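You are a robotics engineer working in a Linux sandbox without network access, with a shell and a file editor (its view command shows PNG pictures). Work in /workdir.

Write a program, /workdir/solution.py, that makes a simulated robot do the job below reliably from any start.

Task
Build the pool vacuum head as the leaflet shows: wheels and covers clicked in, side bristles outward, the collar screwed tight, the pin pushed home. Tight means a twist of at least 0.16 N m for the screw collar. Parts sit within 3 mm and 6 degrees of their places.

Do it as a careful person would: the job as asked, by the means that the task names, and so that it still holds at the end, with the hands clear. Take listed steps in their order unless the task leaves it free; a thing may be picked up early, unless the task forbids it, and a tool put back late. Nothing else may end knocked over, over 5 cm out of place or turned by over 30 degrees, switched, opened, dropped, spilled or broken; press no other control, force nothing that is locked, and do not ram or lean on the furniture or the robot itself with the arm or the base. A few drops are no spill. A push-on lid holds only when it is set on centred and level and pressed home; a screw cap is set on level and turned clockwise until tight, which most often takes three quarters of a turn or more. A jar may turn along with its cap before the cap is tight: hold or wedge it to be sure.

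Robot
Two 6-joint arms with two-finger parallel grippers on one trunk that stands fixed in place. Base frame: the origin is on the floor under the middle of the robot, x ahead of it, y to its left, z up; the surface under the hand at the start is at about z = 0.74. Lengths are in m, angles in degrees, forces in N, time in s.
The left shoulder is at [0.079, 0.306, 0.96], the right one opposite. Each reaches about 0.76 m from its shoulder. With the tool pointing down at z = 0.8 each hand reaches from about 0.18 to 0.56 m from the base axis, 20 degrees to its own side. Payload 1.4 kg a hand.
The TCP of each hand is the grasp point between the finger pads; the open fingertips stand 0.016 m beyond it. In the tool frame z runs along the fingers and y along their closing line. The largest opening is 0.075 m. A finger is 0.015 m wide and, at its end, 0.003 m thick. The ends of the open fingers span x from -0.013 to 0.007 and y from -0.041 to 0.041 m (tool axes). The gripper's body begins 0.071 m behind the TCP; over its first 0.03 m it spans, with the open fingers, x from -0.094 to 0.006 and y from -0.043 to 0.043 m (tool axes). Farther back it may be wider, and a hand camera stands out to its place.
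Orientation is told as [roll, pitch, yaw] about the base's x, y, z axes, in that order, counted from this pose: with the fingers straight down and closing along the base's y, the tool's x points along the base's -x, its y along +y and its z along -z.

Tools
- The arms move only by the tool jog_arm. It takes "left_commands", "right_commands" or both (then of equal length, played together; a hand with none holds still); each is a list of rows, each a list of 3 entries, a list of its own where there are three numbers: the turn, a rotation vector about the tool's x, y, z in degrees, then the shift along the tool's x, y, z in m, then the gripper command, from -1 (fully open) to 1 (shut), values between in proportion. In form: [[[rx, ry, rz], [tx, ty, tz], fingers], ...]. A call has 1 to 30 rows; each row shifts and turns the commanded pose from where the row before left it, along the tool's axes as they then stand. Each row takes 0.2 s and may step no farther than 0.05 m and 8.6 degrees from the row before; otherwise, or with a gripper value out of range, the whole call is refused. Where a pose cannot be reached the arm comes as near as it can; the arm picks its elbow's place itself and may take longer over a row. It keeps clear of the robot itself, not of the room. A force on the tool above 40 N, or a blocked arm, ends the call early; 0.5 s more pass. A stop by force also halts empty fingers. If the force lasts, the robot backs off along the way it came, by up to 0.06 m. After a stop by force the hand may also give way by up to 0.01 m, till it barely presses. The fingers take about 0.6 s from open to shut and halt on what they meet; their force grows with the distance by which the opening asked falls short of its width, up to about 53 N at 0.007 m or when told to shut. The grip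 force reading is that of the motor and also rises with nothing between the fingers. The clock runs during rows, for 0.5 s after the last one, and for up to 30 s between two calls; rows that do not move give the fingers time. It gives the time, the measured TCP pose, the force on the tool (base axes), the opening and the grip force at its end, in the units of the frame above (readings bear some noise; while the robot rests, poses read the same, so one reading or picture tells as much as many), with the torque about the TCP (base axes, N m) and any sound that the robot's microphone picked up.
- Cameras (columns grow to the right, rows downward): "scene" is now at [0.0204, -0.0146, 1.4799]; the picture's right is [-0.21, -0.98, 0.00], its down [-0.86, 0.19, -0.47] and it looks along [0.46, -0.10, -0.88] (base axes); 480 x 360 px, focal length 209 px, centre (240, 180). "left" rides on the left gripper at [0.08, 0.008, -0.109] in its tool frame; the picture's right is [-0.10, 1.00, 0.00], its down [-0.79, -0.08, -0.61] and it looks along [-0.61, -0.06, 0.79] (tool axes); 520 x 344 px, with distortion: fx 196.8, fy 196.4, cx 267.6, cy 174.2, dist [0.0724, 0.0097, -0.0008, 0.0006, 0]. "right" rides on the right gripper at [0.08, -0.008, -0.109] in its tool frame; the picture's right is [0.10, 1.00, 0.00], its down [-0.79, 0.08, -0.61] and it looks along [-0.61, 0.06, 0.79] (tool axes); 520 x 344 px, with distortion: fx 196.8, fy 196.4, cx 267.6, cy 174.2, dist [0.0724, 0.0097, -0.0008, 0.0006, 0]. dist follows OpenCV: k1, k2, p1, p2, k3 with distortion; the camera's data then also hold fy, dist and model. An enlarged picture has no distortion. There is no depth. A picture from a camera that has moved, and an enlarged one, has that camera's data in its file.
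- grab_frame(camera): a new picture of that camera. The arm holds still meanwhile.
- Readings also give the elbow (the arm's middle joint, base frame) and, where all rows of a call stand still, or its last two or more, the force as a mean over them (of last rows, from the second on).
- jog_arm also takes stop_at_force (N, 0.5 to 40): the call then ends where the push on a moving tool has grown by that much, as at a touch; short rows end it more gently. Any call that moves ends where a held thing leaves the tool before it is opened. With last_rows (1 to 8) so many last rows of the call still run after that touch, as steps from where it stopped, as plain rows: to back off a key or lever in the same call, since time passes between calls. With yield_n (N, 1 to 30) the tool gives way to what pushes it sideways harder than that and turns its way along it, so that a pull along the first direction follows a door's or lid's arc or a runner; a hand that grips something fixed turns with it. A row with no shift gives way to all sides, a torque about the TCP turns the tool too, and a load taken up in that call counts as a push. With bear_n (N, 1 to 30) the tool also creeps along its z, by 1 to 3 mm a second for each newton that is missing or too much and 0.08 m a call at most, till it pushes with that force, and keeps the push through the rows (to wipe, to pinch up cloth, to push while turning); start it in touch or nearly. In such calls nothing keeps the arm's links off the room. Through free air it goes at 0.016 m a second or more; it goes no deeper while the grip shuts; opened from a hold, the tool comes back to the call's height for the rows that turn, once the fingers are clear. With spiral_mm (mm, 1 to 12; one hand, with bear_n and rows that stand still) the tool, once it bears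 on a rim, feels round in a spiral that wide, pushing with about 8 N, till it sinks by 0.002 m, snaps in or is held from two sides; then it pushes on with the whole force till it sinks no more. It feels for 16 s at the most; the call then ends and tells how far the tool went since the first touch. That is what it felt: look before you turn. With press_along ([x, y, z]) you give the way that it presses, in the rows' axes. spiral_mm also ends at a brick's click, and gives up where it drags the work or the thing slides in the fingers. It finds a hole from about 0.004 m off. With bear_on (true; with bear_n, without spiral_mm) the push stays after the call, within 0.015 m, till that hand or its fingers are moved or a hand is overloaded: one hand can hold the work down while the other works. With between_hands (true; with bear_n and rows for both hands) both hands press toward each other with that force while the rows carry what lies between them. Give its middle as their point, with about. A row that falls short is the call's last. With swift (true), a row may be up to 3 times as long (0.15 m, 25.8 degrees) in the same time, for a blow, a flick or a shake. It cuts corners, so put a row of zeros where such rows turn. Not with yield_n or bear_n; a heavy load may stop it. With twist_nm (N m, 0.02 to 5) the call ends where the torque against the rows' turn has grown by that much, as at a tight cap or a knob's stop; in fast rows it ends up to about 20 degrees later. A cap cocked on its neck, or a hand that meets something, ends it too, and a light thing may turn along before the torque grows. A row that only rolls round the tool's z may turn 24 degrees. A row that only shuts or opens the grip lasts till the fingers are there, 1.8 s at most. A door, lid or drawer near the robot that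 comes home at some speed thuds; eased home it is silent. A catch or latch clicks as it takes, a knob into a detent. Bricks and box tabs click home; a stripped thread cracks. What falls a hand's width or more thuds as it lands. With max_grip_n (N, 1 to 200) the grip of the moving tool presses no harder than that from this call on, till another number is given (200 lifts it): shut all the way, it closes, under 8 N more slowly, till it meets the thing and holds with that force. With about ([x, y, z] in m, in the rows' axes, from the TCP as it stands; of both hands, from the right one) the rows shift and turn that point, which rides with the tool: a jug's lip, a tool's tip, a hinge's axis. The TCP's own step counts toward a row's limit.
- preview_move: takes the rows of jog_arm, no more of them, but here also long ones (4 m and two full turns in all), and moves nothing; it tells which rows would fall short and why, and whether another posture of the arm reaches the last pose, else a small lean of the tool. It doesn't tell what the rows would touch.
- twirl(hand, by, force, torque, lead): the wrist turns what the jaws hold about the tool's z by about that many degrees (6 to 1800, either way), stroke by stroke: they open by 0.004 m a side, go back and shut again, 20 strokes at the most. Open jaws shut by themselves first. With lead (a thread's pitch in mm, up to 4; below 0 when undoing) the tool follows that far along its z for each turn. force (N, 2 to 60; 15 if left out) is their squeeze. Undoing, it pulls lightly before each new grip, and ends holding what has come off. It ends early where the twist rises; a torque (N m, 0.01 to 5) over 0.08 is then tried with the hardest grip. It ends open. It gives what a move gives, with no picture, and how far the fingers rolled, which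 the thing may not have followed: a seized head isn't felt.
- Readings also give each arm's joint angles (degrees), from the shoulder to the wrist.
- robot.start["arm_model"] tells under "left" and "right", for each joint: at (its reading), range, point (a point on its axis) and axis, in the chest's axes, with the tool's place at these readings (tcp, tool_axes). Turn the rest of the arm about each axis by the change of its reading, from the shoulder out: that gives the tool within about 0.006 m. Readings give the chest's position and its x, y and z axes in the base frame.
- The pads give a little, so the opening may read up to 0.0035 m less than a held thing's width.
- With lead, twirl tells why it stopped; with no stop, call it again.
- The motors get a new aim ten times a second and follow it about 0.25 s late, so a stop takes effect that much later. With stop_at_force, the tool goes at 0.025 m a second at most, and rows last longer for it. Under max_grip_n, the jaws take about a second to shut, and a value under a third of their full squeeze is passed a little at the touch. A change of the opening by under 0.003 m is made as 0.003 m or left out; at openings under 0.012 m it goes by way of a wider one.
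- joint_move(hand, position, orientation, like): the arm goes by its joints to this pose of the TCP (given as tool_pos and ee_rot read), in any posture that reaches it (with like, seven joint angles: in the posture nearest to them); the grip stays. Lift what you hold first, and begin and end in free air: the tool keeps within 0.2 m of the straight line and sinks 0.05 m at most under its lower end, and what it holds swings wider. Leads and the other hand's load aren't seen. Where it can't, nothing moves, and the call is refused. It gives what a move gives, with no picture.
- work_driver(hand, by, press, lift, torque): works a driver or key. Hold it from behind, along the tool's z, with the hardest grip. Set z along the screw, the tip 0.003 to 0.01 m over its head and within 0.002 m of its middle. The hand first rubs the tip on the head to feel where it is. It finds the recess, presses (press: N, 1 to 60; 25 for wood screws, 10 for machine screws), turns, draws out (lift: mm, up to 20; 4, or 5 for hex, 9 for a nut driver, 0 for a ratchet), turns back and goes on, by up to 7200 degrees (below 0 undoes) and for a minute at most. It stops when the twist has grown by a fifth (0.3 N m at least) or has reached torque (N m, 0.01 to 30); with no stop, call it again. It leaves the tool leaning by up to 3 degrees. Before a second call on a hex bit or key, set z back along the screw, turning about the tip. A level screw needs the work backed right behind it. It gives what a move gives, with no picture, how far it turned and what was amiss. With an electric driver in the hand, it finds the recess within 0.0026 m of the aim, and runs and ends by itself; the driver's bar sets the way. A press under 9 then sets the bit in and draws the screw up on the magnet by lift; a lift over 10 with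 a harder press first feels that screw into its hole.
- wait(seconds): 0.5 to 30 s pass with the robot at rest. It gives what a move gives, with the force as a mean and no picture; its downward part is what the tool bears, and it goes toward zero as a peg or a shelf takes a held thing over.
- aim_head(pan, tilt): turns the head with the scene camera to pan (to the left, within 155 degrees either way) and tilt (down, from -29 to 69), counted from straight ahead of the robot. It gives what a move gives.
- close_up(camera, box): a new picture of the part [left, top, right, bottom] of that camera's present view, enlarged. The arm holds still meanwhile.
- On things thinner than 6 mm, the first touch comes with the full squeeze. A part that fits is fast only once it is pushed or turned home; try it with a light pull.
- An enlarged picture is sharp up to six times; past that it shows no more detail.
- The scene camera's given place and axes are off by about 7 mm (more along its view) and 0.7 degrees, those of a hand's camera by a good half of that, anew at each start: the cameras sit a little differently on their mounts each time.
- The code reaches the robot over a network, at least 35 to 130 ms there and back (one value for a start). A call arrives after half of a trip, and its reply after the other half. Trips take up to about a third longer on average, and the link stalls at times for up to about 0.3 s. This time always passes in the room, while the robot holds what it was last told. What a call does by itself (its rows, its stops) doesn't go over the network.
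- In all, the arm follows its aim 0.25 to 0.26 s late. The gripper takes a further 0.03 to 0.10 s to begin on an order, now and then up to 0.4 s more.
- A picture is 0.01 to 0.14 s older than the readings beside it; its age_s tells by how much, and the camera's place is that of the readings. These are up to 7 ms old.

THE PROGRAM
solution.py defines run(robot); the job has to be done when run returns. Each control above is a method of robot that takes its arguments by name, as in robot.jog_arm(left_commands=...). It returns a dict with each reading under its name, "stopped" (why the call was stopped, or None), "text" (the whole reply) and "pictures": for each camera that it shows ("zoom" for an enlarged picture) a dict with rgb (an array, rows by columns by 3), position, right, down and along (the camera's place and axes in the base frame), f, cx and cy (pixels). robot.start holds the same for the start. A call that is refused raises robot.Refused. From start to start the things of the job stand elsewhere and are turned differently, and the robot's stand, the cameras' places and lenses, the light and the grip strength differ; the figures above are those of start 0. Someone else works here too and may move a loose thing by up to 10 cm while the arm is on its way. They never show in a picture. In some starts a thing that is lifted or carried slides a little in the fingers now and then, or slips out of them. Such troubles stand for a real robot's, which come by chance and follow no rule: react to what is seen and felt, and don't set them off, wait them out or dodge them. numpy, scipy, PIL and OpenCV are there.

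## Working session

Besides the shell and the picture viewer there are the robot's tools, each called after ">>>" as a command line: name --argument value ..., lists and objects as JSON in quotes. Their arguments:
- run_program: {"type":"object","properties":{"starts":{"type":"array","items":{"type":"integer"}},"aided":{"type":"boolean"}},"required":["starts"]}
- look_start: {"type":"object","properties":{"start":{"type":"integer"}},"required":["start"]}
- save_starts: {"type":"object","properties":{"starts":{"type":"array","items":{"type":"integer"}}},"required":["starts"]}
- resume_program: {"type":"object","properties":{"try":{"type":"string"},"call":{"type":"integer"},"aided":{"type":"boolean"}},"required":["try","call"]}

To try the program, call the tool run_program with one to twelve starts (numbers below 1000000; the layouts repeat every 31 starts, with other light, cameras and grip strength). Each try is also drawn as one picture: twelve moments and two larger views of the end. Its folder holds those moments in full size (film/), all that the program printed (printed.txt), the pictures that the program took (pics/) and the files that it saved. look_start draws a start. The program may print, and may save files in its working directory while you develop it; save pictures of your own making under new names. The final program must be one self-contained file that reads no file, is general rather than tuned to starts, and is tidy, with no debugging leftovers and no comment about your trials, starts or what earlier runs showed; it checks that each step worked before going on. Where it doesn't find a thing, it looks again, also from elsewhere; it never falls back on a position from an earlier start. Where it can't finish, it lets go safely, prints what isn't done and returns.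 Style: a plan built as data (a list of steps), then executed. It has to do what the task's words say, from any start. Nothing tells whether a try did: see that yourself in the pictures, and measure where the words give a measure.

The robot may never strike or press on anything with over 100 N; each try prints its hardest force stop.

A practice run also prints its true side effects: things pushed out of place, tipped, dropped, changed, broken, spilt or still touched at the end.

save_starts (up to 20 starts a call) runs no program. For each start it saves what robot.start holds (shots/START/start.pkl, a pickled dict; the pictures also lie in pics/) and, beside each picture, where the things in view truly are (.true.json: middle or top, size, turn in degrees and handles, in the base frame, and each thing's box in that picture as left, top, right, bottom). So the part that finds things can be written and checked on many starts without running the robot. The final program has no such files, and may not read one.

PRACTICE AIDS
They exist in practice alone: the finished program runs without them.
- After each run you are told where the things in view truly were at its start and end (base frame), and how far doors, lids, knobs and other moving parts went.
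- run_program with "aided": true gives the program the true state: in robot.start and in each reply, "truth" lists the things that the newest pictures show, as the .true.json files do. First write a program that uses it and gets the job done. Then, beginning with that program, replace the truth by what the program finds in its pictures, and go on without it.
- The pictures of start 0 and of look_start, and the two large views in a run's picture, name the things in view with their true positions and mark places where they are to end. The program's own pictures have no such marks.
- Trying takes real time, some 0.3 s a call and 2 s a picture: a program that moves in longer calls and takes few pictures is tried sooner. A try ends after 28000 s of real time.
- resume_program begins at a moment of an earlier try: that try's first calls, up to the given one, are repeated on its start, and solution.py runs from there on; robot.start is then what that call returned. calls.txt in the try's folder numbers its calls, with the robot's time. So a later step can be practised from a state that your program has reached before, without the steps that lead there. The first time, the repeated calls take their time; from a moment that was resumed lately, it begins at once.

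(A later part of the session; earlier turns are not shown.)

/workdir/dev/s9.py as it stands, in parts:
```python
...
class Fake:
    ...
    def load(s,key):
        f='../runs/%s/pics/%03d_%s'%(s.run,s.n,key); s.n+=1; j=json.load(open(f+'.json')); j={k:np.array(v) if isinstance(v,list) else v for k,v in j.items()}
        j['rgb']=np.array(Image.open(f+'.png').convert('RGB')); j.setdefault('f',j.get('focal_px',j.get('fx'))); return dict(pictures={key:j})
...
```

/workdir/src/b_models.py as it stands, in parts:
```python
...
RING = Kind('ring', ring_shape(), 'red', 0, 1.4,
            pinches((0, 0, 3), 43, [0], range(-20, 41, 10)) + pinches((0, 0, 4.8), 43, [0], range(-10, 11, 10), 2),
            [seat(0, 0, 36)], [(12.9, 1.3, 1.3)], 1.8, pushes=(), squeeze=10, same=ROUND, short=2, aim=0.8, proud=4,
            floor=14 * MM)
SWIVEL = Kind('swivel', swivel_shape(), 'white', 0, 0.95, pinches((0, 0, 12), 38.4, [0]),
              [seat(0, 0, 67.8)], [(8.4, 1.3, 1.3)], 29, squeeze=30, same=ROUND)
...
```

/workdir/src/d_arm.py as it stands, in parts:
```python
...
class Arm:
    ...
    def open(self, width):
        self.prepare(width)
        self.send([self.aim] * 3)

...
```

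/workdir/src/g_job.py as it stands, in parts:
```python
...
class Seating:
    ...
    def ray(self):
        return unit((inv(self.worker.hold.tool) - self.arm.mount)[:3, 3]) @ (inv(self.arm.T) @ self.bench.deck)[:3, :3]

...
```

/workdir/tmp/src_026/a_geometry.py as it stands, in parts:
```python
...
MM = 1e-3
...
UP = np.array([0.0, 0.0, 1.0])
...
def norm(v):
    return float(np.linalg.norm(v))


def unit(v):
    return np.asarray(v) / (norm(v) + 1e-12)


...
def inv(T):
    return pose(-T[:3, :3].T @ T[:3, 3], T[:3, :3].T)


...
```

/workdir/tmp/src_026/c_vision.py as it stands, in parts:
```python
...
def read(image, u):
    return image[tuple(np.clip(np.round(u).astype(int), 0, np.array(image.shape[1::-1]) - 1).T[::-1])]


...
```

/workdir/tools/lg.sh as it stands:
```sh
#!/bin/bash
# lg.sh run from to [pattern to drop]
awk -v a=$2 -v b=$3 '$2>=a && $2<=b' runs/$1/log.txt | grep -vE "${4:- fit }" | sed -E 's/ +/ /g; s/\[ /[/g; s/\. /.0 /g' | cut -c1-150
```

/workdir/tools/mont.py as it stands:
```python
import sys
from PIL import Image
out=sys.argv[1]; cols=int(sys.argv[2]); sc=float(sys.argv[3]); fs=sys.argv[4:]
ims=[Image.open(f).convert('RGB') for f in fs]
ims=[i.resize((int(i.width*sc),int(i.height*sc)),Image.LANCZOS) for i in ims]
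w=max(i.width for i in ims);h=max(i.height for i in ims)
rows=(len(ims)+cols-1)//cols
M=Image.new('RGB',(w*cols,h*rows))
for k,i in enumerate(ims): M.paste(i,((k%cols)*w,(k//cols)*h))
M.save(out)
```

View /workdir/tmp/m.png

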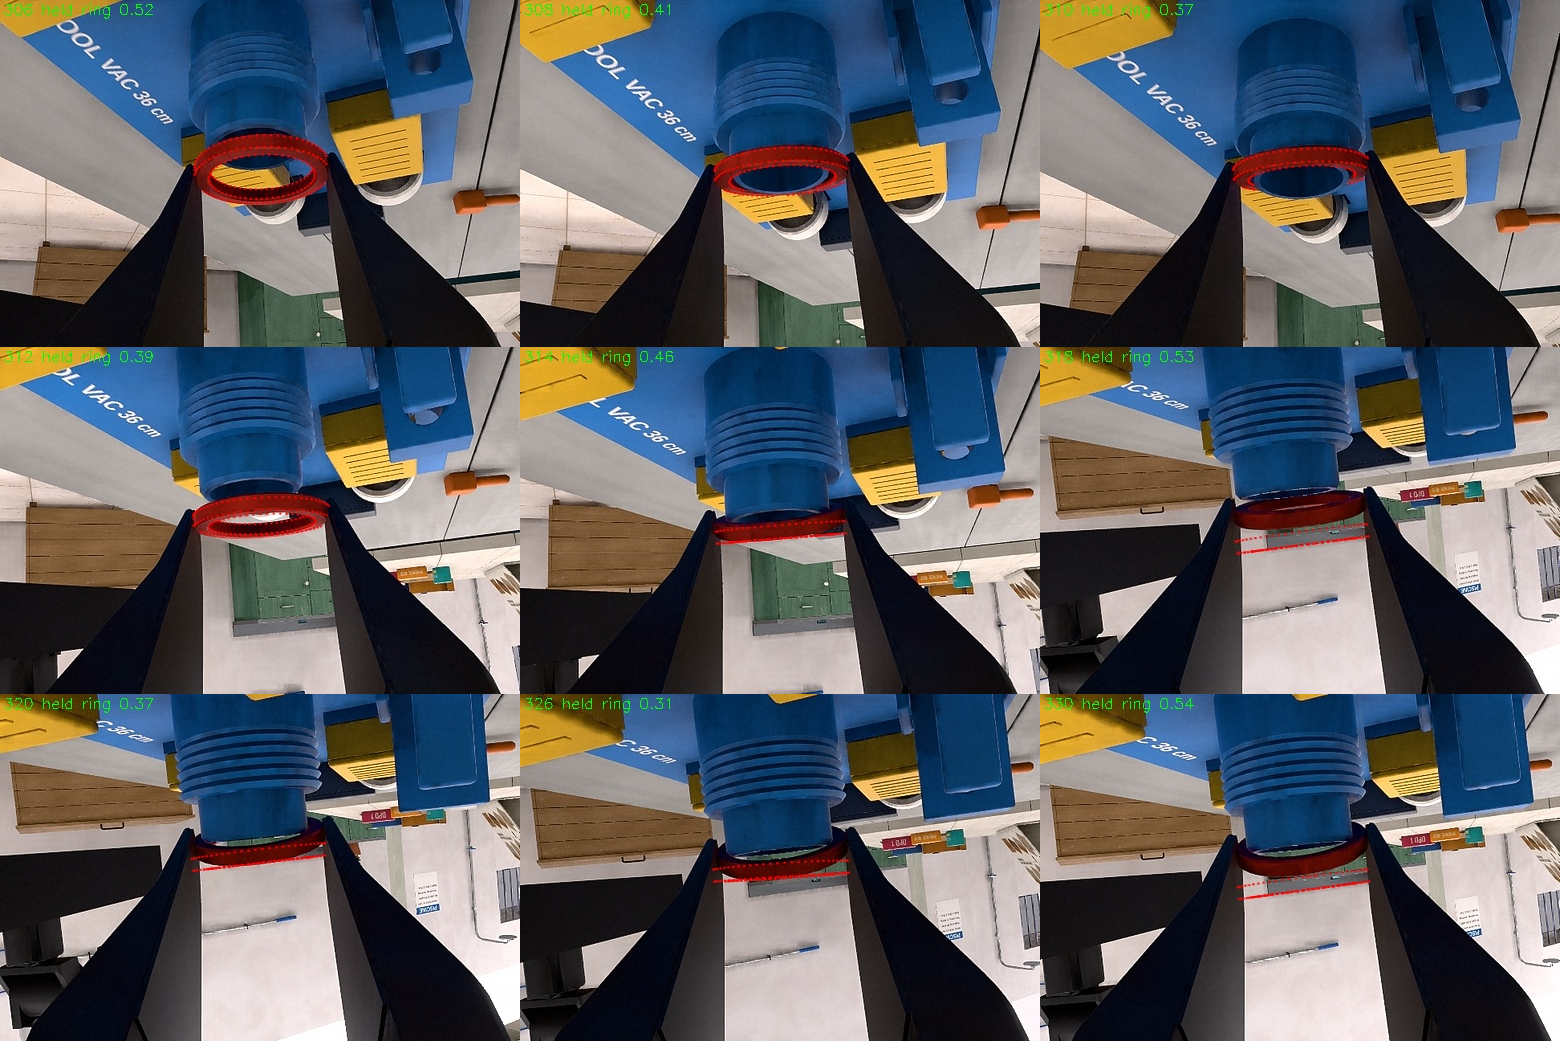

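```bash
cd /workdir; python - <<'E'
import glob,re,numpy as np
def nums(s): return [float(x) for x in re.findall(r'-?\d+\.?\d*(?:e-?\d+)?',s)]
for f in sorted(glob.glob('runs/02[0-7]_*/log.txt')):
    L=open(f).read().split('\n'); on=False; out=[]; last=None
    for l in L:
        if 'STEP' in l: on='fit the ring' in l
        if not on: continue
        if 'place True' in l:
            q=nums(l.split(' q ')[1]); p=np.radians(sum(q[1:4])-180); lean=np.degrees(np.arccos(np.cos(p)*np.sin(np.radians(q[4])))); out.append('| lean %.0f'%lean)
        if 'standing' in l: last=nums(l.split('standing')[1])
        if 'GATE' in l and len(out)<5: out.append(('B' if 'BLOCKED' in l else 'ok')+'(%.0f %.1f %.1f t%.0f %.0f)'%tuple(last[:5]))
        if 'TROUBLE' in l: out.append('T:'+l.split('(')[1][1:30])
    if out: print(f[5:17],*out[:8])
E
```

```text
021_start104 | lean 12 ok(5 -0.3 0.4 t5 -2)
021_start109 | lean 12 ok(7 -0.4 0.8 t0 0)
021_start111 | lean 10 ok(8 -0.2 0.9 t1 1)
021_start112 | lean 33 B(12 0.8 0.7 t0 2) ok(8 -1.9 1.1 t0 3)
021_start93/ | lean 22 ok(7 -0.5 1.9 t4 1)
021_start96/ | lean 9 ok(8 -0.4 0.6 t1 0)
021_start98/ | lean 19 T:stopped in row 10  | lean 2 ok(7 -0.9 0.1 t0 1)
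026_start156 | lean 21 T:the ring has slipped out of t | lean 11 ok(4 -0.8 -0.1 t-0 1)
026_start159 | lean 32 T:the ring has slipped out of t | lean 9 B(11 -0.7 -0.5 t1 2) ok(8 -0.2 -0.4 t1 0)
026_start166 | lean 10 T:the ring has slipped out of t | lean 11 ok(8 -0.2 0.5 t1 -0)
026_start168 | lean 9 T:the ring has slipped out of t | lean 1 ok(6 -0.5 0.3 t1 -1)
027_start186 | lean 24 ok(8 -0.3 1.0 t0 0)
027_start187 | lean 21 ok(7 0.1 1.0 t2 -0)
027_start189 | lean 8 ok(8 -0.1 1.0 t1 -0)
027_start190 | lean 30 B(9 0.8 2.4 t13 -3) B(15 0.7 -1.1 t10 -2) B(17 -0.0 -1.3 t-2 2) B(18 -0.6 -1.0 t-1 -1) T:the ring does not go in')  T:the ring is not where it was' T:the fingers did not shut on t
027_start194 | lean 18 ok(8 -0.5 0.6 t2 -1)
027_start196 | lean 31 ok(7 -1.2 0.8 t0 1)
027_start198 | lean 21 ok(7 -0.5 1.7 t2 0)
027_start200 | lean 19 ok(4 -0.1 1.2 t-0 1)
027_start202 | lean 10 B(7 0.1 -0.0 t-1 -15) ok(6 -0.9 0.4 t-0 1) T:the ring is not in its seat') | lean 8
027_start204 | lean 10 ok(7 0.1 0.6 t-2 1)
027_start205 | lean 33 ok(9 -0.5 0.6 t0 -0)
```

```bash
cd /workdir; tools/lg.sh 027_start190 1660 2300 "glimpse|trim|KEYS|INSIST|standing" | head -50
```

```text
1096 1660 fit 374 held ring 0.4 [423.5 -66.4 796.5]
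1096 1660 held 0.40 [-6.4 1.1 10.1 -0.5 4.2 1.0 ] w 41.6
1096 1660 GATE 12.9 aim [-2.4 -0.2] BLOCKED farther 1.2
1097 1666 TROUBLE Trouble('the ring does not go in') 
1098 1669 place False [303.3 174.9 785.2] q [10.9 38.5 109.8 48.7 74.4 37.7]
1100 1682 fit 375 held ring 0.31 [328.7 178.4 770.2]
1100 1682 held 0.31 [-7.1 -0.7 -2.2 0.3 -10.6 -0.5] w 41.6
1108 1693 fit 376 inspect ring [0.82, 0.21] [301.2 162.6 761.8]
1108 1693 TROUBLE Lost('the ring is not where it was') 
1121 1704 overview 0.55 [0.8 0.2 0.9 -0.3 0.5 -0.3]
1125 1723 sweep [0.6 -0.2 0.8] ['ring']
1128 1727 sweep [0.6 -0.2 0.7] ['ring']
1132 1738 sweep [0.6 -0.5 0.7] ['ring']
1135 1742 sweep [0.4 -0.5 0.7] ['ring']
1138 1747 sweep [0.4 -0.3 0.7] ['ring']
1142 1756 sweep [0.6 -0.0 0.7] ['ring']
1147 1772 sweep [0.6 0.2 0.7] ['ring']
1150 1775 sweep [0.6 0.4 0.7] ['ring']
1153 1780 sweep [0.4 0.4 0.7] ['ring']
1156 1784 sweep [0.4 0.2 0.7] []
1160 1789 fit 377 inspect ring [1.36, 0.25] [308.2 181.3 754.4]
1160 1789 take ring left 1.3 at [308.2 181.3 754.4] w 0.043000000000000003 q [20.6 27.0 124.0 27.0 90.1 23.8]
1162 1792 fit 378 inspect ring [1.4, 0.31] [306.8 179.7 751.7]
1164 1794 fit 379 inspect ring [1.04, 0.22] [306.8 180.2 750.6]
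1173 1811 grip 0.0 43.0 17.8
1174 1813 TROUBLE Trouble('the fingers did not shut on the ring as they should') 
1180 1821 fit 380 inspect ring [1.2, 0.21] [307.0 179.3 754.8]
1180 1821 TROUBLE Lost('the ring is not where it was') 
1194 1832 overview 0.55 [-0.0 0.0 0.0 -0.2 0.2 -0.0 ]
1198 1849 sweep [0.6 -0.2 0.8] ['ring']
1201 1852 sweep [0.6 -0.2 0.7] ['ring']
1205 1863 sweep [0.6 -0.5 0.7] ['ring']
1208 1868 sweep [0.4 -0.5 0.7] ['ring']
1211 1872 sweep [0.4 -0.3 0.7] ['ring']
1215 1881 sweep [0.6 -0.0 0.7] ['ring']
1220 1896 sweep [0.6 0.2 0.7] ['ring']
1223 1900 sweep [0.6 0.4 0.7] ['ring']
1226 1904 sweep [0.4 0.4 0.7] ['ring']
1229 1909 sweep [0.4 0.2 0.7] ['ring']
1232 1913 sweep [0.3 -0.0 0.7] ['ring']
1236 1924 suspects [(2.41, [313.0, 180.0, 744.0]), (2.39, [313.0, 180.0, 743.0])]
1240 1935 suspects [(1.22, [349.0, 179.0, 757.0])]
1253 1960 fit 381 fallen ring 0.98 [326.4 187.6 760.3]
1253 1960 fit 382 fallen ring 0.98 [326.4 187.6 760.3]
1253 1960 fit 383 fallen ring 0.98 [326.4 187.6 760.3]
1258 1979 suspects []
1262 1990 suspects []
1265 1994 suspects []
1268 1998 suspects []
1272 2008 suspects []
```

```bash
cd /workdir/dev; cat > /tmp/r1.py <<'E'
from lib2 import *
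for name,seats,zmax in (('ring',RING.seats,46),('swivel',SWIVEL.seats,72)):
  print(name)
  for f in sorted(glob.glob('../runs/02[0-7]_*/data.pkl')):
    D=pickle.load(open(f,'rb')); F=[x for x in D['fits'] if x['name']==name and x['stage']=='held']; out=[]
    for x in F:
        P=inv(x['deck'])@x['T']; c=(inv(x['deck'])@x['cam'])[:3,3]; ray=unit(P[:3,3]-c); h=unit(ray*[1,1,0])
        if P[2,3]<zmax*MM and norm(P[:2,3])<0.006: out.append('z%.0f along %.1f across %.1f h%.2f tilt %.0f w%.1f'%(P[2,3]/MM,P[:3,3]@h/MM,P[:3,3]@np.cross(UP,h)/MM,ray@h,np.degrees(np.arccos(abs(P[2,2]))),x['w']/MM))
    if out: print(f[8:20],out[-1:],len(out))
E
PYTHONPATH=.:$PYTHONPATH python /tmp/r1.py
```

```text
ring
021_start104 ['z41 along 0.0 across 0.4 h0.36 tilt 5 w42.2'] 1
021_start109 ['z38 along -0.3 across 0.4 h0.67 tilt 1 w42.0'] 2
021_start111 ['z38 along -0.6 across -0.2 h0.65 tilt 1 w42.2'] 2
021_start112 ['z38 along -0.2 across -0.1 h0.88 tilt 1 w41.7'] 2
021_start93/ ['z40 along -1.9 across -0.2 h0.82 tilt 1 w42.2'] 2
021_start96/ ['z39 along -0.0 across -0.1 h0.70 tilt 1 w42.0'] 2
021_start98/ ['z39 along 0.5 across -0.4 h0.55 tilt 0 w42.0'] 2
026_start156 ['z40 along -0.3 across -0.7 h0.67 tilt 1 w41.8'] 1
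026_start159 ['z38 along -0.0 across -0.5 h0.31 tilt 1 w41.8'] 2
026_start166 ['z37 along -0.3 across -0.3 h0.41 tilt 3 w42.0'] 2
026_start168 ['z42 along -0.3 across 0.5 h0.53 tilt 1 w41.8'] 1
027_start186 ['z38 along -0.8 across 0.2 h0.78 tilt 1 w41.8'] 2
027_start187 ['z38 along -0.8 across 0.1 h0.83 tilt 1 w41.9'] 2
027_start189 ['z39 along 0.2 across -0.2 h0.67 tilt 1 w41.9'] 2
027_start190 ['z45 along -2.1 across 0.1 h0.90 tilt 13 w42.0'] 1
027_start194 ['z39 along -1.2 across 0.2 h0.80 tilt 1 w42.1'] 2
027_start196 ['z39 along -2.6 across 0.2 h0.90 tilt 1 w41.6'] 2
027_start198 ['z38 along -1.9 across 0.1 h0.83 tilt 0 w42.0'] 2
027_start200 ['z40 along -1.0 across -0.7 h0.78 tilt 1 w42.0'] 1
027_start202 ['z42 along -0.4 across 0.4 h0.62 tilt 1 w41.9'] 4
027_start204 ['z37 along 0.1 across 0.1 h0.64 tilt 1 w42.0'] 2
027_start205 ['z41 along -2.1 across -0.5 h0.89 tilt 1 w41.8'] 2
swivel
021_start104 ['z70 along -0.9 across 0.1 h0.77 tilt 1 w37.4'] 1
021_start109 ['z70 along -1.0 across 0.4 h0.54 tilt 1 w37.0'] 1
021_start111 ['z70 along -0.3 across 0.4 h0.35 tilt 0 w37.0'] 1
021_start112 ['z70 along -1.2 across 0.4 h0.93 tilt 1 w37.1'] 1
021_start93/ ['z69 along -1.0 across -0.1 h0.22 tilt 0 w37.0'] 1
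021_start96/ ['z70 along -1.4 across 0.2 h0.77 tilt 1 w37.0'] 1
021_start98/ ['z70 along -0.6 across 0.1 h0.40 tilt 1 w37.0'] 1
024_start124 ['z67 along 0.1 across -0.3 h0.26 tilt 1 w37.1'] 1
024_start127 ['z71 along -0.9 across -0.4 h0.76 tilt 1 w37.0'] 1
024_start128 ['z70 along -2.0 across -0.3 h0.94 tilt 1 w37.2'] 1
024_start129 ['z71 along -0.2 across -0.0 h0.40 tilt 1 w37.0'] 1
024_start131 ['z67 along -0.5 across -0.3 h0.22 tilt 0 w37.2'] 1
024_start134 ['z68 along -0.8 across 0.1 h0.53 tilt 1 w37.2'] 1
024_start136 ['z67 along -0.2 across 0.1 h0.37 tilt 2 w37.2'] 1
024_start141 ['z67 along -1.2 across -0.3 h0.86 tilt 1 w37.3'] 1
026_start157 ['z67 along -0.9 across 0.5 h0.98 tilt 1 w36.4'] 1
026_start159 ['z70 along -1.7 across -0.7 h0.93 tilt 1 w36.9'] 1
026_start166 ['z70 along -0.2 across -0.1 h0.38 tilt 1 w36.8'] 1
027_start186 ['z69 along -0.3 across -0.4 h0.19 tilt 0 w37.1'] 1
027_start187 ['z70 along -1.2 across 0.3 h0.76 tilt 1 w36.6'] 1
027_start189 ['z70 along -0.8 across -0.3 h0.76 tilt 1 w37.1'] 1
027_start194 ['z69 along -0.9 across -0.3 h0.94 tilt 1 w37.0'] 1
027_start196 ['z70 along -0.7 across -0.4 h0.56 tilt 1 w37.3'] 1
027_start198 ['z70 along -0.7 across -0.3 h0.38 tilt 1 w37.2'] 1
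027_start200 ['z70 along -1.5 across 0.3 h0.75 tilt 1 w36.5'] 1
027_start202 ['z71 along -1.9 across 0.4 h0.65 tilt 0 w36.5'] 1
027_start204 ['z71 along -0.9 across 0.4 h0.38 tilt 0 w37.0'] 1
027_start205 ['z70 along -1.2 across 0.3 h0.92 tilt 1 w37.1'] 1
```

```bash
cd /workdir; tools/lg.sh 027_start198 2380 2620 "glimpse|KEYS|fit [0-9]+ held|sweep" | grep -A100 "take pin" | tail -48
```

```text
1374 2478 take pin right 7.8 at [263.5 -384.0 746.7] w 0.0156 q [-18.2 35.8 121.4 41.7 91.8 -7.8]
1376 2481 fit 434 inspect pin [2.09, 0.51] [264.1 -383.9 745.9]
1378 2484 fit 435 inspect pin [1.87, 0.43] [264.1 -384.4 746.8]
1378 2484 trim 0 [0.0 -1.4 0.0 -0.5 1.1 1.3]
1379 2486 grip 15.2 15.6 49.8
1381 2488 held 0.55 [-0.7 -0.2 1.1 0.1 -1.5 -1.7] w 15.2
1381 2488 place False [338.2 -423.3 761.2] q [-31.4 45.5 101.8 50.8 81.2 22.4]
1391 2503 fit 438 inspect pin [1.77, 0.54] [334.8 -418.3 747.0 ]
1391 2503 take pin right 2.9 at [334.8 -418.3 747.0 ] w 0.0156 q [-10.6 14.9 153.0 -13.5 116.4 38.8]
1393 2506 fit 439 inspect pin [1.67, 0.51] [334.6 -418.6 747.3]
1395 2508 fit 440 inspect pin [1.7, 0.51] [334.3 -418.1 747.8]
1395 2508 trim 0 [0.0 -1.4 0.0 0.8 -0.3 -0.1]
1396 2511 grip 15.2 15.6 48.3
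1398 2514 held 0.57 [0.2 0.0 -0.7 0.8 0.3 -0.7] w 15.2
1398 2514 place True [438.6 -159.8 801.6] q [14.6 31.6 108.7 27.9 55.8 -75.6]
1403 2522 held 0.63 [-2.4 0.1 8.9 -0.3 18.5 0.4] w 15.0
1403 2522 standing 39.8 [2.1 91.2] [-18.6 0.9 0.1]
1406 2527 standing 40.2 [4.0 -0.1] [-0.1 -0.6 -1.0 ]
1406 2527 trim 0 [1.4 -0.1 0.0 0.0 0.0 0.2]
1407 2527 standing 40.8 [4.0 0.2] [-0.2 -0.7 -1.0 ]
1407 2527 trim 0 [2.0 0.3 0.0 -0.5 0.0 0.2]
1409 2530 standing 29.3 [-1.6 0.2] [-0.3 -0.7 0.2]
1411 2532 standing 21.8 [0.2 -0.3] [-0.3 0.1 -0.4]
1411 2532 GATE 32.5 aim [0.0 0.] passed
1414 2536 standing 12.4 [2.2 -2.1] [-0.9 0.1 -1.6]
1414 2536 light 0 9.7
1416 2538 deck 0.40 [0.7 -0.1 -0.0 -0.0 -0.0 0.8]
1416 2538 standing 7.3 [3.6 -2.9] [-0.8 -0.2 -1.4]
1416 2538 light 4 9.6
1421 2544 deck 0.48 [-0.4 13.8 0.2 0.3 -0.7 -0.0 ]
1422 2544 fit 457 seated pin 0.44 [444.4 -155.9 798.6]
1422 2544 SEATED pin 0.28 0.44 [2.5 -32.7 8.5 3.7 1.6 6.3] [2.5 -32.7 8.5] 
1422 2544 TROUBLE Trouble('the pin is not in its seat') 
1428 2553 fit 458 inspect pin [1.04, 0.28] [457.8 -189.6 794.0 ]
1432 2557 fit 459 inspect pin [0.92, 0.35] [459.0 -222.6 794.1]
1432 2557 TROUBLE Lost('the pin is not where it was') 
1446 2572 overview 0.46 [-0.2 -0.9 0.5 -0.2 0.7 -0.2]
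```

```bash
cd /workdir; tools/lg.sh 027_start205 0 4000 "glimpse|KEYS|fit [0-9]+ held|sweep|trim" | grep -A100 "STEP 21" | tail -30; for r in 186 187 189 194 196 200 202 204; do echo == $r; tools/lg.sh 027_start$r 0 4000 "xxx" | grep -A100 "STEP 20" | grep -E "SEATED|squeeze [0-9]|GATE" | cut -c1-110; done
```

```text
1612 2898 STEP 21 push the pin home real 5401 cpu 279
1618 2906 fit 449 seated pin 0.44 [483.5 -130.3 790.8]
1618 2906 SEATED pin 0.44 0.46 [0.2 3.5 0.0 0.9 -2.8 -0.2] [0.4 4.1 -1.0 ] 
1618 2906 best hold 1.2 1 right [9.5 45.4 86.4 40.4 52.7 -75.0 ] [9.5 45.4 86.4 40.4 52.7 -75.0 ]
1623 2914 deck 0.64 [-1.9 4.1 -0.4 -0.1 0.5 0.4]
1625 2917 deck 0.58 [0.8 -3.0 -0.3 0.1 0.0 -0.4]
1628 2920 deck 0.67 [-1.0 3.0 0.0 0.0 0.0 0.4]
1629 2922 poke [4.8 -6.2 8.1]
1630 2924 poke press [4.9 -5.4 9.1]
1637 2934 deck 0.47 [1.7 -3.4 0.6 0.1 -0.5 -0.3]
1638 2934 fit 454 seated pin 0.42 [484.8 -134.2 786.6]
1638 2934 SEATED pin 0.27 0.42 [1.9 -1.1 -4.1 5.6 10.4 0.3] [1.9 -1.1 -4.1] 
1638 2934 STATE 21
1638 2934 STEP 22 take the hands clear real 5471 cpu 281
1640 2943 STATE 22
== 186
1167 2050 GATE 32.5 aim [0.0 0.] passed
1176 2059 SEATED pin 0.48 0.53 [0.5 -5.6 -0.3 2.3 -1.2 0.9] [0.5 -3.3 -2.2] 
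1182 2067 SEATED pin 0.48 0.48 [0.8 -5.3 -0.0 -1.6 1.8 1.5] [0.9 -5.8 0.9] 
1200 2091 SEATED pin 0.45 0.48 [0.4 -1.2 0.0 -1.2 -6.8 0.6] [0.6 -2.0 1.5] 
== 187
1182 2065 GATE 32.5 aim [0.0 0.] passed
1191 2075 SEATED pin 0.46 0.48 [0.2 -8.8 0.1 3.0 0.9 -0.3] [0.3 -4.3 -1.3] 
1197 2083 SEATED pin 0.52 0.57 [0.6 -5.1 -0.0 3.3 -0.3 0.5] [0.5 -4.7 -1.2] 
1215 2107 SEATED pin 0.41 0.44 [-0.2 -2.4 0.1 -1.5 -10.0 -0.2] [-0.1 -3.2 1.7] 
1234 2133 SEATED pin 0.40 0.43 [0.2 -1.3 0.1 -1.3 -9.6 0.5] [0.2 -1.5 0.1] 
== 189
1450 2308 GATE 32.5 aim [0.0 0.] BLOCKED
1468 2329 GATE 32.5 aim [-0.2 0.2] passed
1477 2338 SEATED pin 0.55 0.57 [0.5 -3.1 -0.1 0.7 1.1 -0.4] [0.5 -2.2 -1.0 ] 
1483 2346 SEATED pin 0.48 0.55 [0.8 -2.7 -0.1 -1.0 1.6 -0.3] [0.6 -1.0 -3.6] 
1503 2372 SEATED pin 0.54 0.57 [0.8 -1.1 -0.1 -0.8 1.5 0.2] [0.8 -0.2 -1.6] 
== 194
1365 2238 GATE 32.5 aim [0.0 0.] passed
1374 2247 SEATED pin 0.55 0.56 [-0.4 -6.3 -0.0 3.0 1.6 -1.1] [-0.5 -5.1 -0.9] 
1380 2254 SEATED pin 0.53 0.54 [-0.1 -6.2 0.1 3.1 1.4 0.3] [-0.1 -5.9 -0.9] 
1398 2278 SEATED pin 0.32 0.38 [0.5 -1.3 0.0 2.9 0.1 -7.4] [0.8 -2.8 2.6] 
== 196
1482 2469 GATE 32.5 aim [0.0 0.] passed
1491 2478 SEATED pin 0.47 0.49 [1.1 -6.0 0.1 2.5 -0.1 1.0 ] [1.2 -0.7 -1.2] 
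1497 2486 SEATED pin 0.51 0.60 [1.1 -2.1 -0.1 0.3 -1.0 -0.1] [1.2 -3.6 2.1] 
1517 2512 SEATED pin 0.49 0.59 [0.7 -2.4 -0.1 1.1 0.2 1.4] [0.6 0.4 -3.4] 
1535 2535 SEATED pin 0.51 0.61 [0.6 -1.5 -0.1 5.0 0.1 1.5] [0.6 0.0 -2.9] 
== 200
1478 2399 GATE 32.5 aim [0.0 0.] BLOCKED
1497 2423 GATE 32.5 aim [0.2 0.2] passed
1506 2432 SEATED pin 0.43 0.47 [0.5 -6.4 0.0 -0.6 1.0 -0.6] [0.5 -5.7 -0.8] 
1512 2440 SEATED pin 0.47 0.48 [0.3 -6.9 -0.0 2.9 0.4 0.3] [0.4 -7.8 1.4] 
1530 2465 SEATED pin 0.51 0.52 [0.4 -1.1 -0.0 2.9 -2.3 0.4] [0.4 -1.1 -0.0 ] 
== 202
1354 2214 GATE 32.5 aim [0.0 0.] passed
1363 2223 SEATED pin 0.53 0.54 [0.5 -11.6 0.0 -5.0 1.1 -1.1] [0.5 -9.8 -1.2] 
1369 2230 SEATED pin 0.46 0.51 [0.6 -11.3 0.0 1.9 1.0 0.3] [0.7 -11.1 1.6] 
1387 2254 SEATED pin 0.27 0.47 [3.5 -1.7 1.0 -1.9 1.0 -0.7] [3.5 -1.7 1.0 ] 
== 204
1316 2089 GATE 32.5 aim [0.0 0.] passed
1325 2097 SEATED pin 0.51 0.53 [-0.4 -4.8 0.1 -3.8 0.6 -0.9] [-0.3 -5.7 0.6] 
1331 2105 SEATED pin 0.51 0.53 [0.4 -4.0 -0.1 3.6 -0.2 -0.3] [0.3 -3.1 -1.8] 
1352 2132 SEATED pin 0.57 0.57 [0.3 -0.9 0.0 -2.1 0.9 -0.5] [0.3 -0.8 -0.3] 
```

```bash
cd /workdir; tools/lg.sh 027_start205 2780 2900 "glimpse|KEYS|fit [0-9]+ held|sweep|trim" | tail -22; python tools/mont.py tmp/m.png 3 1 $(ls runs/027_start205/ov/*_pin.jpg | tail -5) runs/027_start205/ov/453_*.jpg runs/027_start198/ov/45[357]_*pin.jpg
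```

```text
1564 2833 held 0.60 [-1.4 0.2 1.7 0.4 -0.5 -0.0 ] w 15.1
1572 2846 fit 430 inspect pin [2.01, 0.61] [439.1 -418.7 746.2]
1572 2846 take pin right 2.9 at [439.1 -418.7 746.2] w 0.0156 q [-13.3 31.5 128.0 -14.5 100.9 15.6]
1574 2849 fit 431 inspect pin [1.98, 0.59] [440.7 -419.7 746.2]
1576 2851 fit 432 inspect pin [1.86, 0.55] [439.7 -419.2 747.3]
1579 2856 grip 15.100000000000001 15.6 50.0
1581 2858 held 0.48 [0.4 -0.1 -1.0 -0.3 0.9 -0.5] w 15.1
1581 2858 place True [481.8 -152.1 802.3] q [11.3 45.3 85.0 41.5 54.8 -72.8]
1585 2865 held 0.53 [-1.0 0.0 2.0 -0.1 -1.0 -0.1] w 15.0
1585 2865 standing 43.3 [0.1 111.6] [1.3 0.1 0.1]
1588 2869 standing 40.5 [2.9 1.6] [0.2 -0.3 -0.9]
1596 2879 standing 40.4 [2.7 0.0 ] [0.2 0.1 -0.7]
1601 2886 held 0.54 [0.4 0.2 -0.6 0.7 2.5 1.0 ] w 15.0
1601 2886 standing 29.4 [-0.6 -0.8] [-2.2 -0.2 -0.4]
1603 2888 standing 23.8 [0.5 -0.6] [-1.7 -0.0 -0.1]
1603 2888 GATE 32.5 aim [0.0 0.] passed
1606 2892 standing 7.0 [-0.1 0.2] [-0.3 0.3 -0.1]
1606 2892 light 0 9.5
1612 2898 fit 447 seated pin 0.54 [482.7 -137.5 789.4]
1612 2898 SEATED pin 0.54 0.55 [-0.1 -5.5 -0.1 -4.4 1.4 -0.5] [-0.1 -5.7 0.0 ] 
1612 2898 STATE 20
1612 2898 STEP 21 push the pin home real 5401 cpu 279
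```

View /workdir/tmp/m.png

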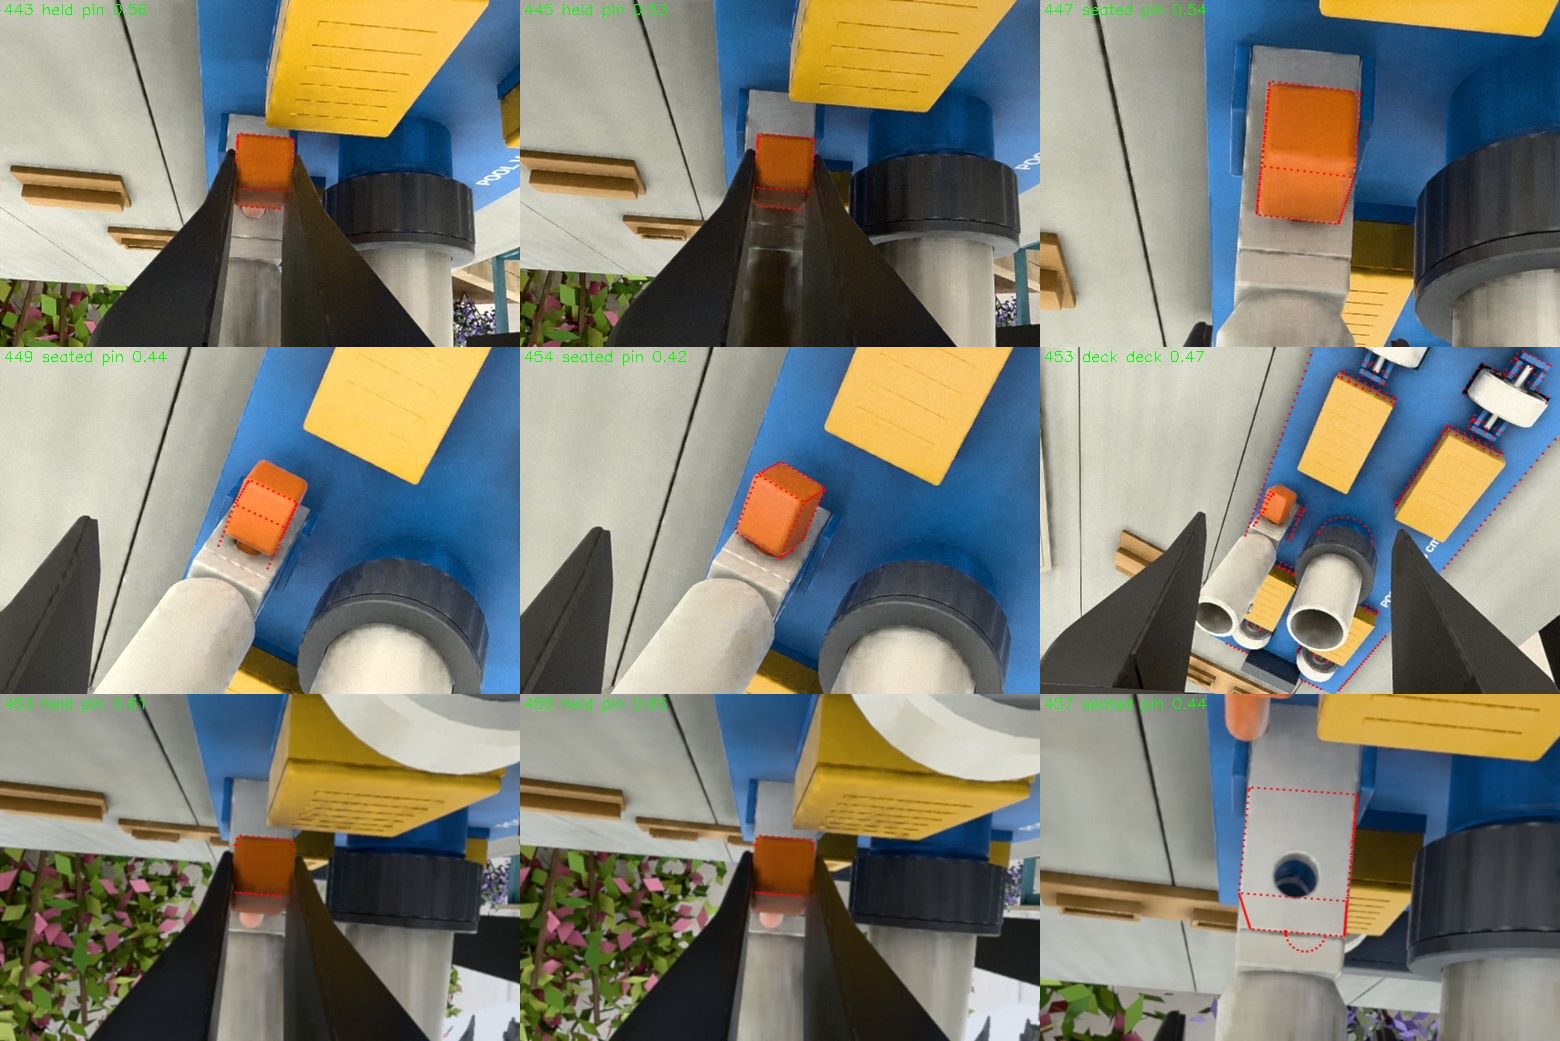

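```bash
cd /workdir; grep -E "squeeze (at|10|25)" runs/02*/log.txt | sed -E 's/ +/ /g; s/runs.//; s/.log.txt//' | cut -c1-140 | head -30; for x in "191" "202" "205"; do echo == $x; tools/lg.sh 027_start$x 0 3000 "glimpse|KEYS|fit [0-9]+ held|sweep|standing" | grep -B6 -A3 "did not shut" | cut -c1-120; done
```

```text
020_start63:1149 1679 squeeze at [-0.1 0.1 0.5 0. 0.3 0.1] [-1.2 0.5 -0.3]
020_start66:1094 1577 squeeze at [ 0.9 -1.3 0.3 0.1 -0.1 -0.3] [-1.6 -1.7 -0.7]
020_start69: 814 1122 squeeze at [-0.5 0.7 0.1 0.1 -0. 0. ] [-0.7 -1.2 -0.9]
020_start70:1306 1783 squeeze at [ 0.2 0. -0.7 0. 0.1 -0.2] [-1.2 -0.4 0.1]
020_start71:1145 1732 squeeze at [ 0.5 -0.3 -1.1 -0. 0.3 -0.1] [ 1.8 1. -1.5]
020_start78:1262 1748 squeeze at [ 0.1 -0.3 -1. 0.2 0.2 -0.1] [ 2.7 2.8 -0.2]
021_start109:1716 2827 squeeze at [ 2.4 0.9 4.5 0.2 -0.2 0.7] [-0.3 -2. 0.8]
021_start109:1735 2858 squeeze at [ 0.5 1.2 2.3 0.1 -0.2 0.5] [-1.6 -2.4 0.3]
021_start109:1759 2896 squeeze at [-0.8 -0.2 0.6 -0.1 0.2 0. ] [ 2. 2.8 -0.3]
021_start109:1806 2970 squeeze at [-3.3 -1.2 9.2 0.4 -6.6 0.3] [0.6 2.9 2.1]
021_start109:1846 3037 squeeze at [-2.3 -1.5 0.6 0.2 -0.3 0.7] [-1.1 -2.2 -0.3]
021_start111:1454 2402 squeeze at [ 1.3 1. 1.5 0.3 -0.1 0.1] [0.8 2.2 1.2]
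021_start112:1485 2486 squeeze at [ 0.8 -1. 1. 0.2 -0.1 -0.1] [-0.7 -0.6 -0.6]
021_start93:1497 2544 squeeze at [-0.2 -0.3 0.3 0.1 0.1 1.2] [-0.9 -0.8 -1.6]
021_start93:1538 2613 squeeze at [ 0.6 -2. 1. 0.5 0.2 0.5] [-0.9 -0.8 0.6]
021_start93:1579 2683 squeeze at [ 1.4 -1. 0.5 0.3 -0.1 -0.3] [-0.3 0.3 -0.1]
021_start98:1604 2649 squeeze at [-0.6 -0.2 1.5 -0.4 0.1 -1.2] [ 0.1 -0.8 0. ]
021_start98:1622 2679 squeeze at [-1.2 3.8 2.8 0.2 -0.3 -0.1] [-0.7 -1.8 2.4]
024_start124: 735 1167 squeeze at [-0.3 -0.2 -0.1 0. 0. -0. ] [ 1.1 0.7 -2.1]
024_start124: 736 1174 squeeze 10 w 54.1 6.1
024_start124: 737 1175 squeeze 25 w 53.8 25.8
024_start131: 672 996 squeeze at [-0.4 -0.5 -0.9 -0.2 0. -0. ] [ 1.4 2. -1.1]
024_start131: 673 1002 squeeze 10 w 54.0 14.3
024_start131: 674 1004 squeeze 25 w 53.8 21.5
024_start131: 714 1073 squeeze at [ 0.2 1. 0.5 -0.2 0. 0. ] [ 0.6 0.4 -0.2]
024_start131: 715 1080 squeeze 10 w 54.0 12.2
024_start131: 716 1081 squeeze 25 w 53.8 20.7
024_start136: 804 1222 squeeze at [-0.3 -0.7 -0.4 0. 0.2 0. ] [-1.2 -0.4 -0.2]
024_start136: 805 1228 squeeze 10 w 54.2 8.7
024_start136: 806 1230 squeeze 25 w 54.0 21.3
== 191
 264 462 fit 83 inspect wheel [1.25, 0.35] [242.5 -598.9 760.4]
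 264 462 take wheel right 4.1 at [242.5 -598.9 760.4] w 0.0141 q [-54.5 49.8 82.8 55.6 92.5 -10.3]
 266 465 fit 84 inspect wheel [1.02, 0.42] [240.3 -598.0 761.8]
 268 467 fit 85 inspect wheel [0.95, 0.39] [241.0 -597.7 762.3]
 269 469 trim 1 [0.0 -0.2 0.0 -0.3 -0.1 -0.5]
 270 471 grip 0.4 14.1 0.1
 271 472 TROUBLE Trouble('the fingers did not shut on the wheel as they should') 
 277 487 fit 86 inspect wheel [0.58, 0.27] [249.6 -626.2 761.0 ]
 277 487 TROUBLE Lost('the wheel is not where it was') 
 290 497 overview 0.46 [-0.9 -0.6 0.2 0.0 0.1 -0.1]
== 202
 153 299 fit 40 inspect wheel [0.99, 0.4] [473.4 307.8 757.8]
 153 299 take wheel left 0.1 at [473.4 307.8 757.8] w 0.0141 q [-10.7 42.8 92.9 42.5 83.2 80.5]
 155 303 fit 41 inspect wheel [1.14, 0.46] [472.7 307.9 756.6]
 157 305 fit 42 inspect wheel [1.14, 0.48] [472.5 308.5 753.1]
 161 311 trim 4 [0.0 -1.1 0.0 0.8 1.3 0.2]
 162 313 grip 0.0 14.1 37.9
 163 314 TROUBLE Trouble('the fingers did not shut on the wheel as they should') 
 170 329 fit 43 inspect wheel [1.18, 0.54] [461.6 287.0 763.2]
 170 329 take wheel left 0.1 at [461.6 287.0 763.2] w 0.0141 q [9.6 43.0 91.1 47.6 92.7 -78.9]
 172 332 fit 44 inspect wheel [1.14, 0.52] [461.4 286.2 762.9]
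 174 334 fit 45 inspect wheel [1.09, 0.47] [461.6 285.2 759.9]
 179 342 trim 5 [0.0 -0.3 0.0 -0.0 0.5 0.0 ]
 180 343 grip 0.0 14.1 37.6
 181 345 TROUBLE Trouble('the fingers did not shut on the wheel as they should') 
 188 358 fit 46 inspect wheel [1.7, 0.59] [240.8 499.0 760.8]
 188 358 take wheel left 0.6 at [240.8 499.0 760.8] w 0.0141 q [-46.2 44.2 96.6 58.1 91.3 -5.4]
 190 361 fit 47 inspect wheel [1.54, 0.56] [241.2 498.5 761.2]
--
 297 520 fit 81 inspect wheel [1.1, 0.5] [461.3 260.0 759.2]
 297 520 take wheel left 3.0 at [461.3 260.0 759.2] w 0.0141 q [10.7 43.0 90.9 47.1 87.7 -78.2]
 299 524 fit 82 inspect wheel [1.06, 0.5] [461.9 261.1 761.8]
 301 526 fit 83 inspect wheel [1.1, 0.51] [461.6 262.8 768.3]
 306 534 trim 4 [0.0 -0.5 0.0 0.9 -0.1 0.2]
 307 536 grip 0.0 14.1 37.5
 308 537 TROUBLE Trouble('the fingers did not shut on the wheel as they should') 
 315 552 fit 84 inspect wheel [1.2, 0.56] [460.1 235.8 758.3]
 315 552 take wheel left 5.9 at [460.1 235.8 758.3] w 0.0141 q [2.8 38.5 99.7 39.2 93.4 93.8]
 317 560 fit 85 inspect wheel [1.05, 0.45] [457.4 232.3 756.9]
 319 562 fit 86 inspect wheel [0.95, 0.4] [457.3 235.5 752.0 ]
 320 564 trim 0 [0.0 -0.0 0.0 1.4 -1.0 -0.2]
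 321 566 grip 0.0 14.1 39.8
 322 567 TROUBLE Trouble('the fingers did not shut on the wheel as they should') 
 327 584 TROUBLE Lost('the wheel is not where it was') 
 341 596 overview 0.54 [-0.7 0.1 -0.4 0.1 -0.0 -0.1]
 345 621 fit 87 inspect wheel [2.04, 0.62] [533.5 309.5 760.1]
== 205
 209 511 fit 35 inspect wheel [0.85, 0.4] [204.7 -117.4 760.2]
 209 511 take wheel right 5.6 at [204.7 -117.4 760.2] w 0.0141 q [48.0 49.4 94.4 66.9 89.4 4.3]
 211 514 fit 36 inspect wheel [0.88, 0.42] [202.6 -120.6 760.8]
 213 517 fit 37 inspect wheel [0.89, 0.44] [202.1 -121.5 759.4]
 216 522 trim 3 [0.0 -0.8 0.0 0.7 0.9 1.1]
 217 524 grip 0.0 14.1 0.1
 218 525 TROUBLE Trouble('the fingers did not shut on the wheel as they should') 
 227 552 fit 38 inspect wheel [1.56, 0.58] [534.7 370.8 761.2]
 227 552 take wheel left 4.1 at [534.7 370.8 761.2] w 0.0141 q [-6.0 57.7 62.2 54.7 86.2 -61.4]
 229 555 fit 39 inspect wheel [1.32, 0.53] [535.1 370.5 761.3]
--
 365 803 fit 80 inspect wheel [1.06, 0.36] [217.4 -115.5 759.9]
 365 803 take wheel left 5.4 at [217.4 -115.5 759.9] w 0.0141 q [50.3 47.9 98.4 27.2 55.0 95.1]
 367 807 fit 81 inspect wheel [0.97, 0.42] [220.2 -113.7 760.5]
 369 809 fit 82 inspect wheel [0.86, 0.32] [222.5 -112.8 761.0 ]
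 375 819 trim 6 [0.0 -1.1 0.0 0.6 -0.0 0.3]
 376 821 grip 0.0 14.1 9.1
 377 823 TROUBLE Trouble('the fingers did not shut on the wheel as they should') 
 386 848 fit 83 inspect wheel [0.86, 0.42] [204.2 -131.5 762.1]
 393 868 fit 84 inspect wheel [1.04, 0.35] [220.4 -123.2 759.9]
 400 887 fit 85 inspect wheel [0.87, 0.42] [201.1 -141.4 763.0 ]
```

```bash
cd /workdir; python tools/mont.py tmp/m.png 3 1 runs/027_start191/ov/08[35]_*.jpg runs/027_start202/ov/04[0235]_*.jpg runs/027_start205/ov/03[57]_*.jpg runs/027_start205/ov/082_*.jpg
```

```text
(no output)
```

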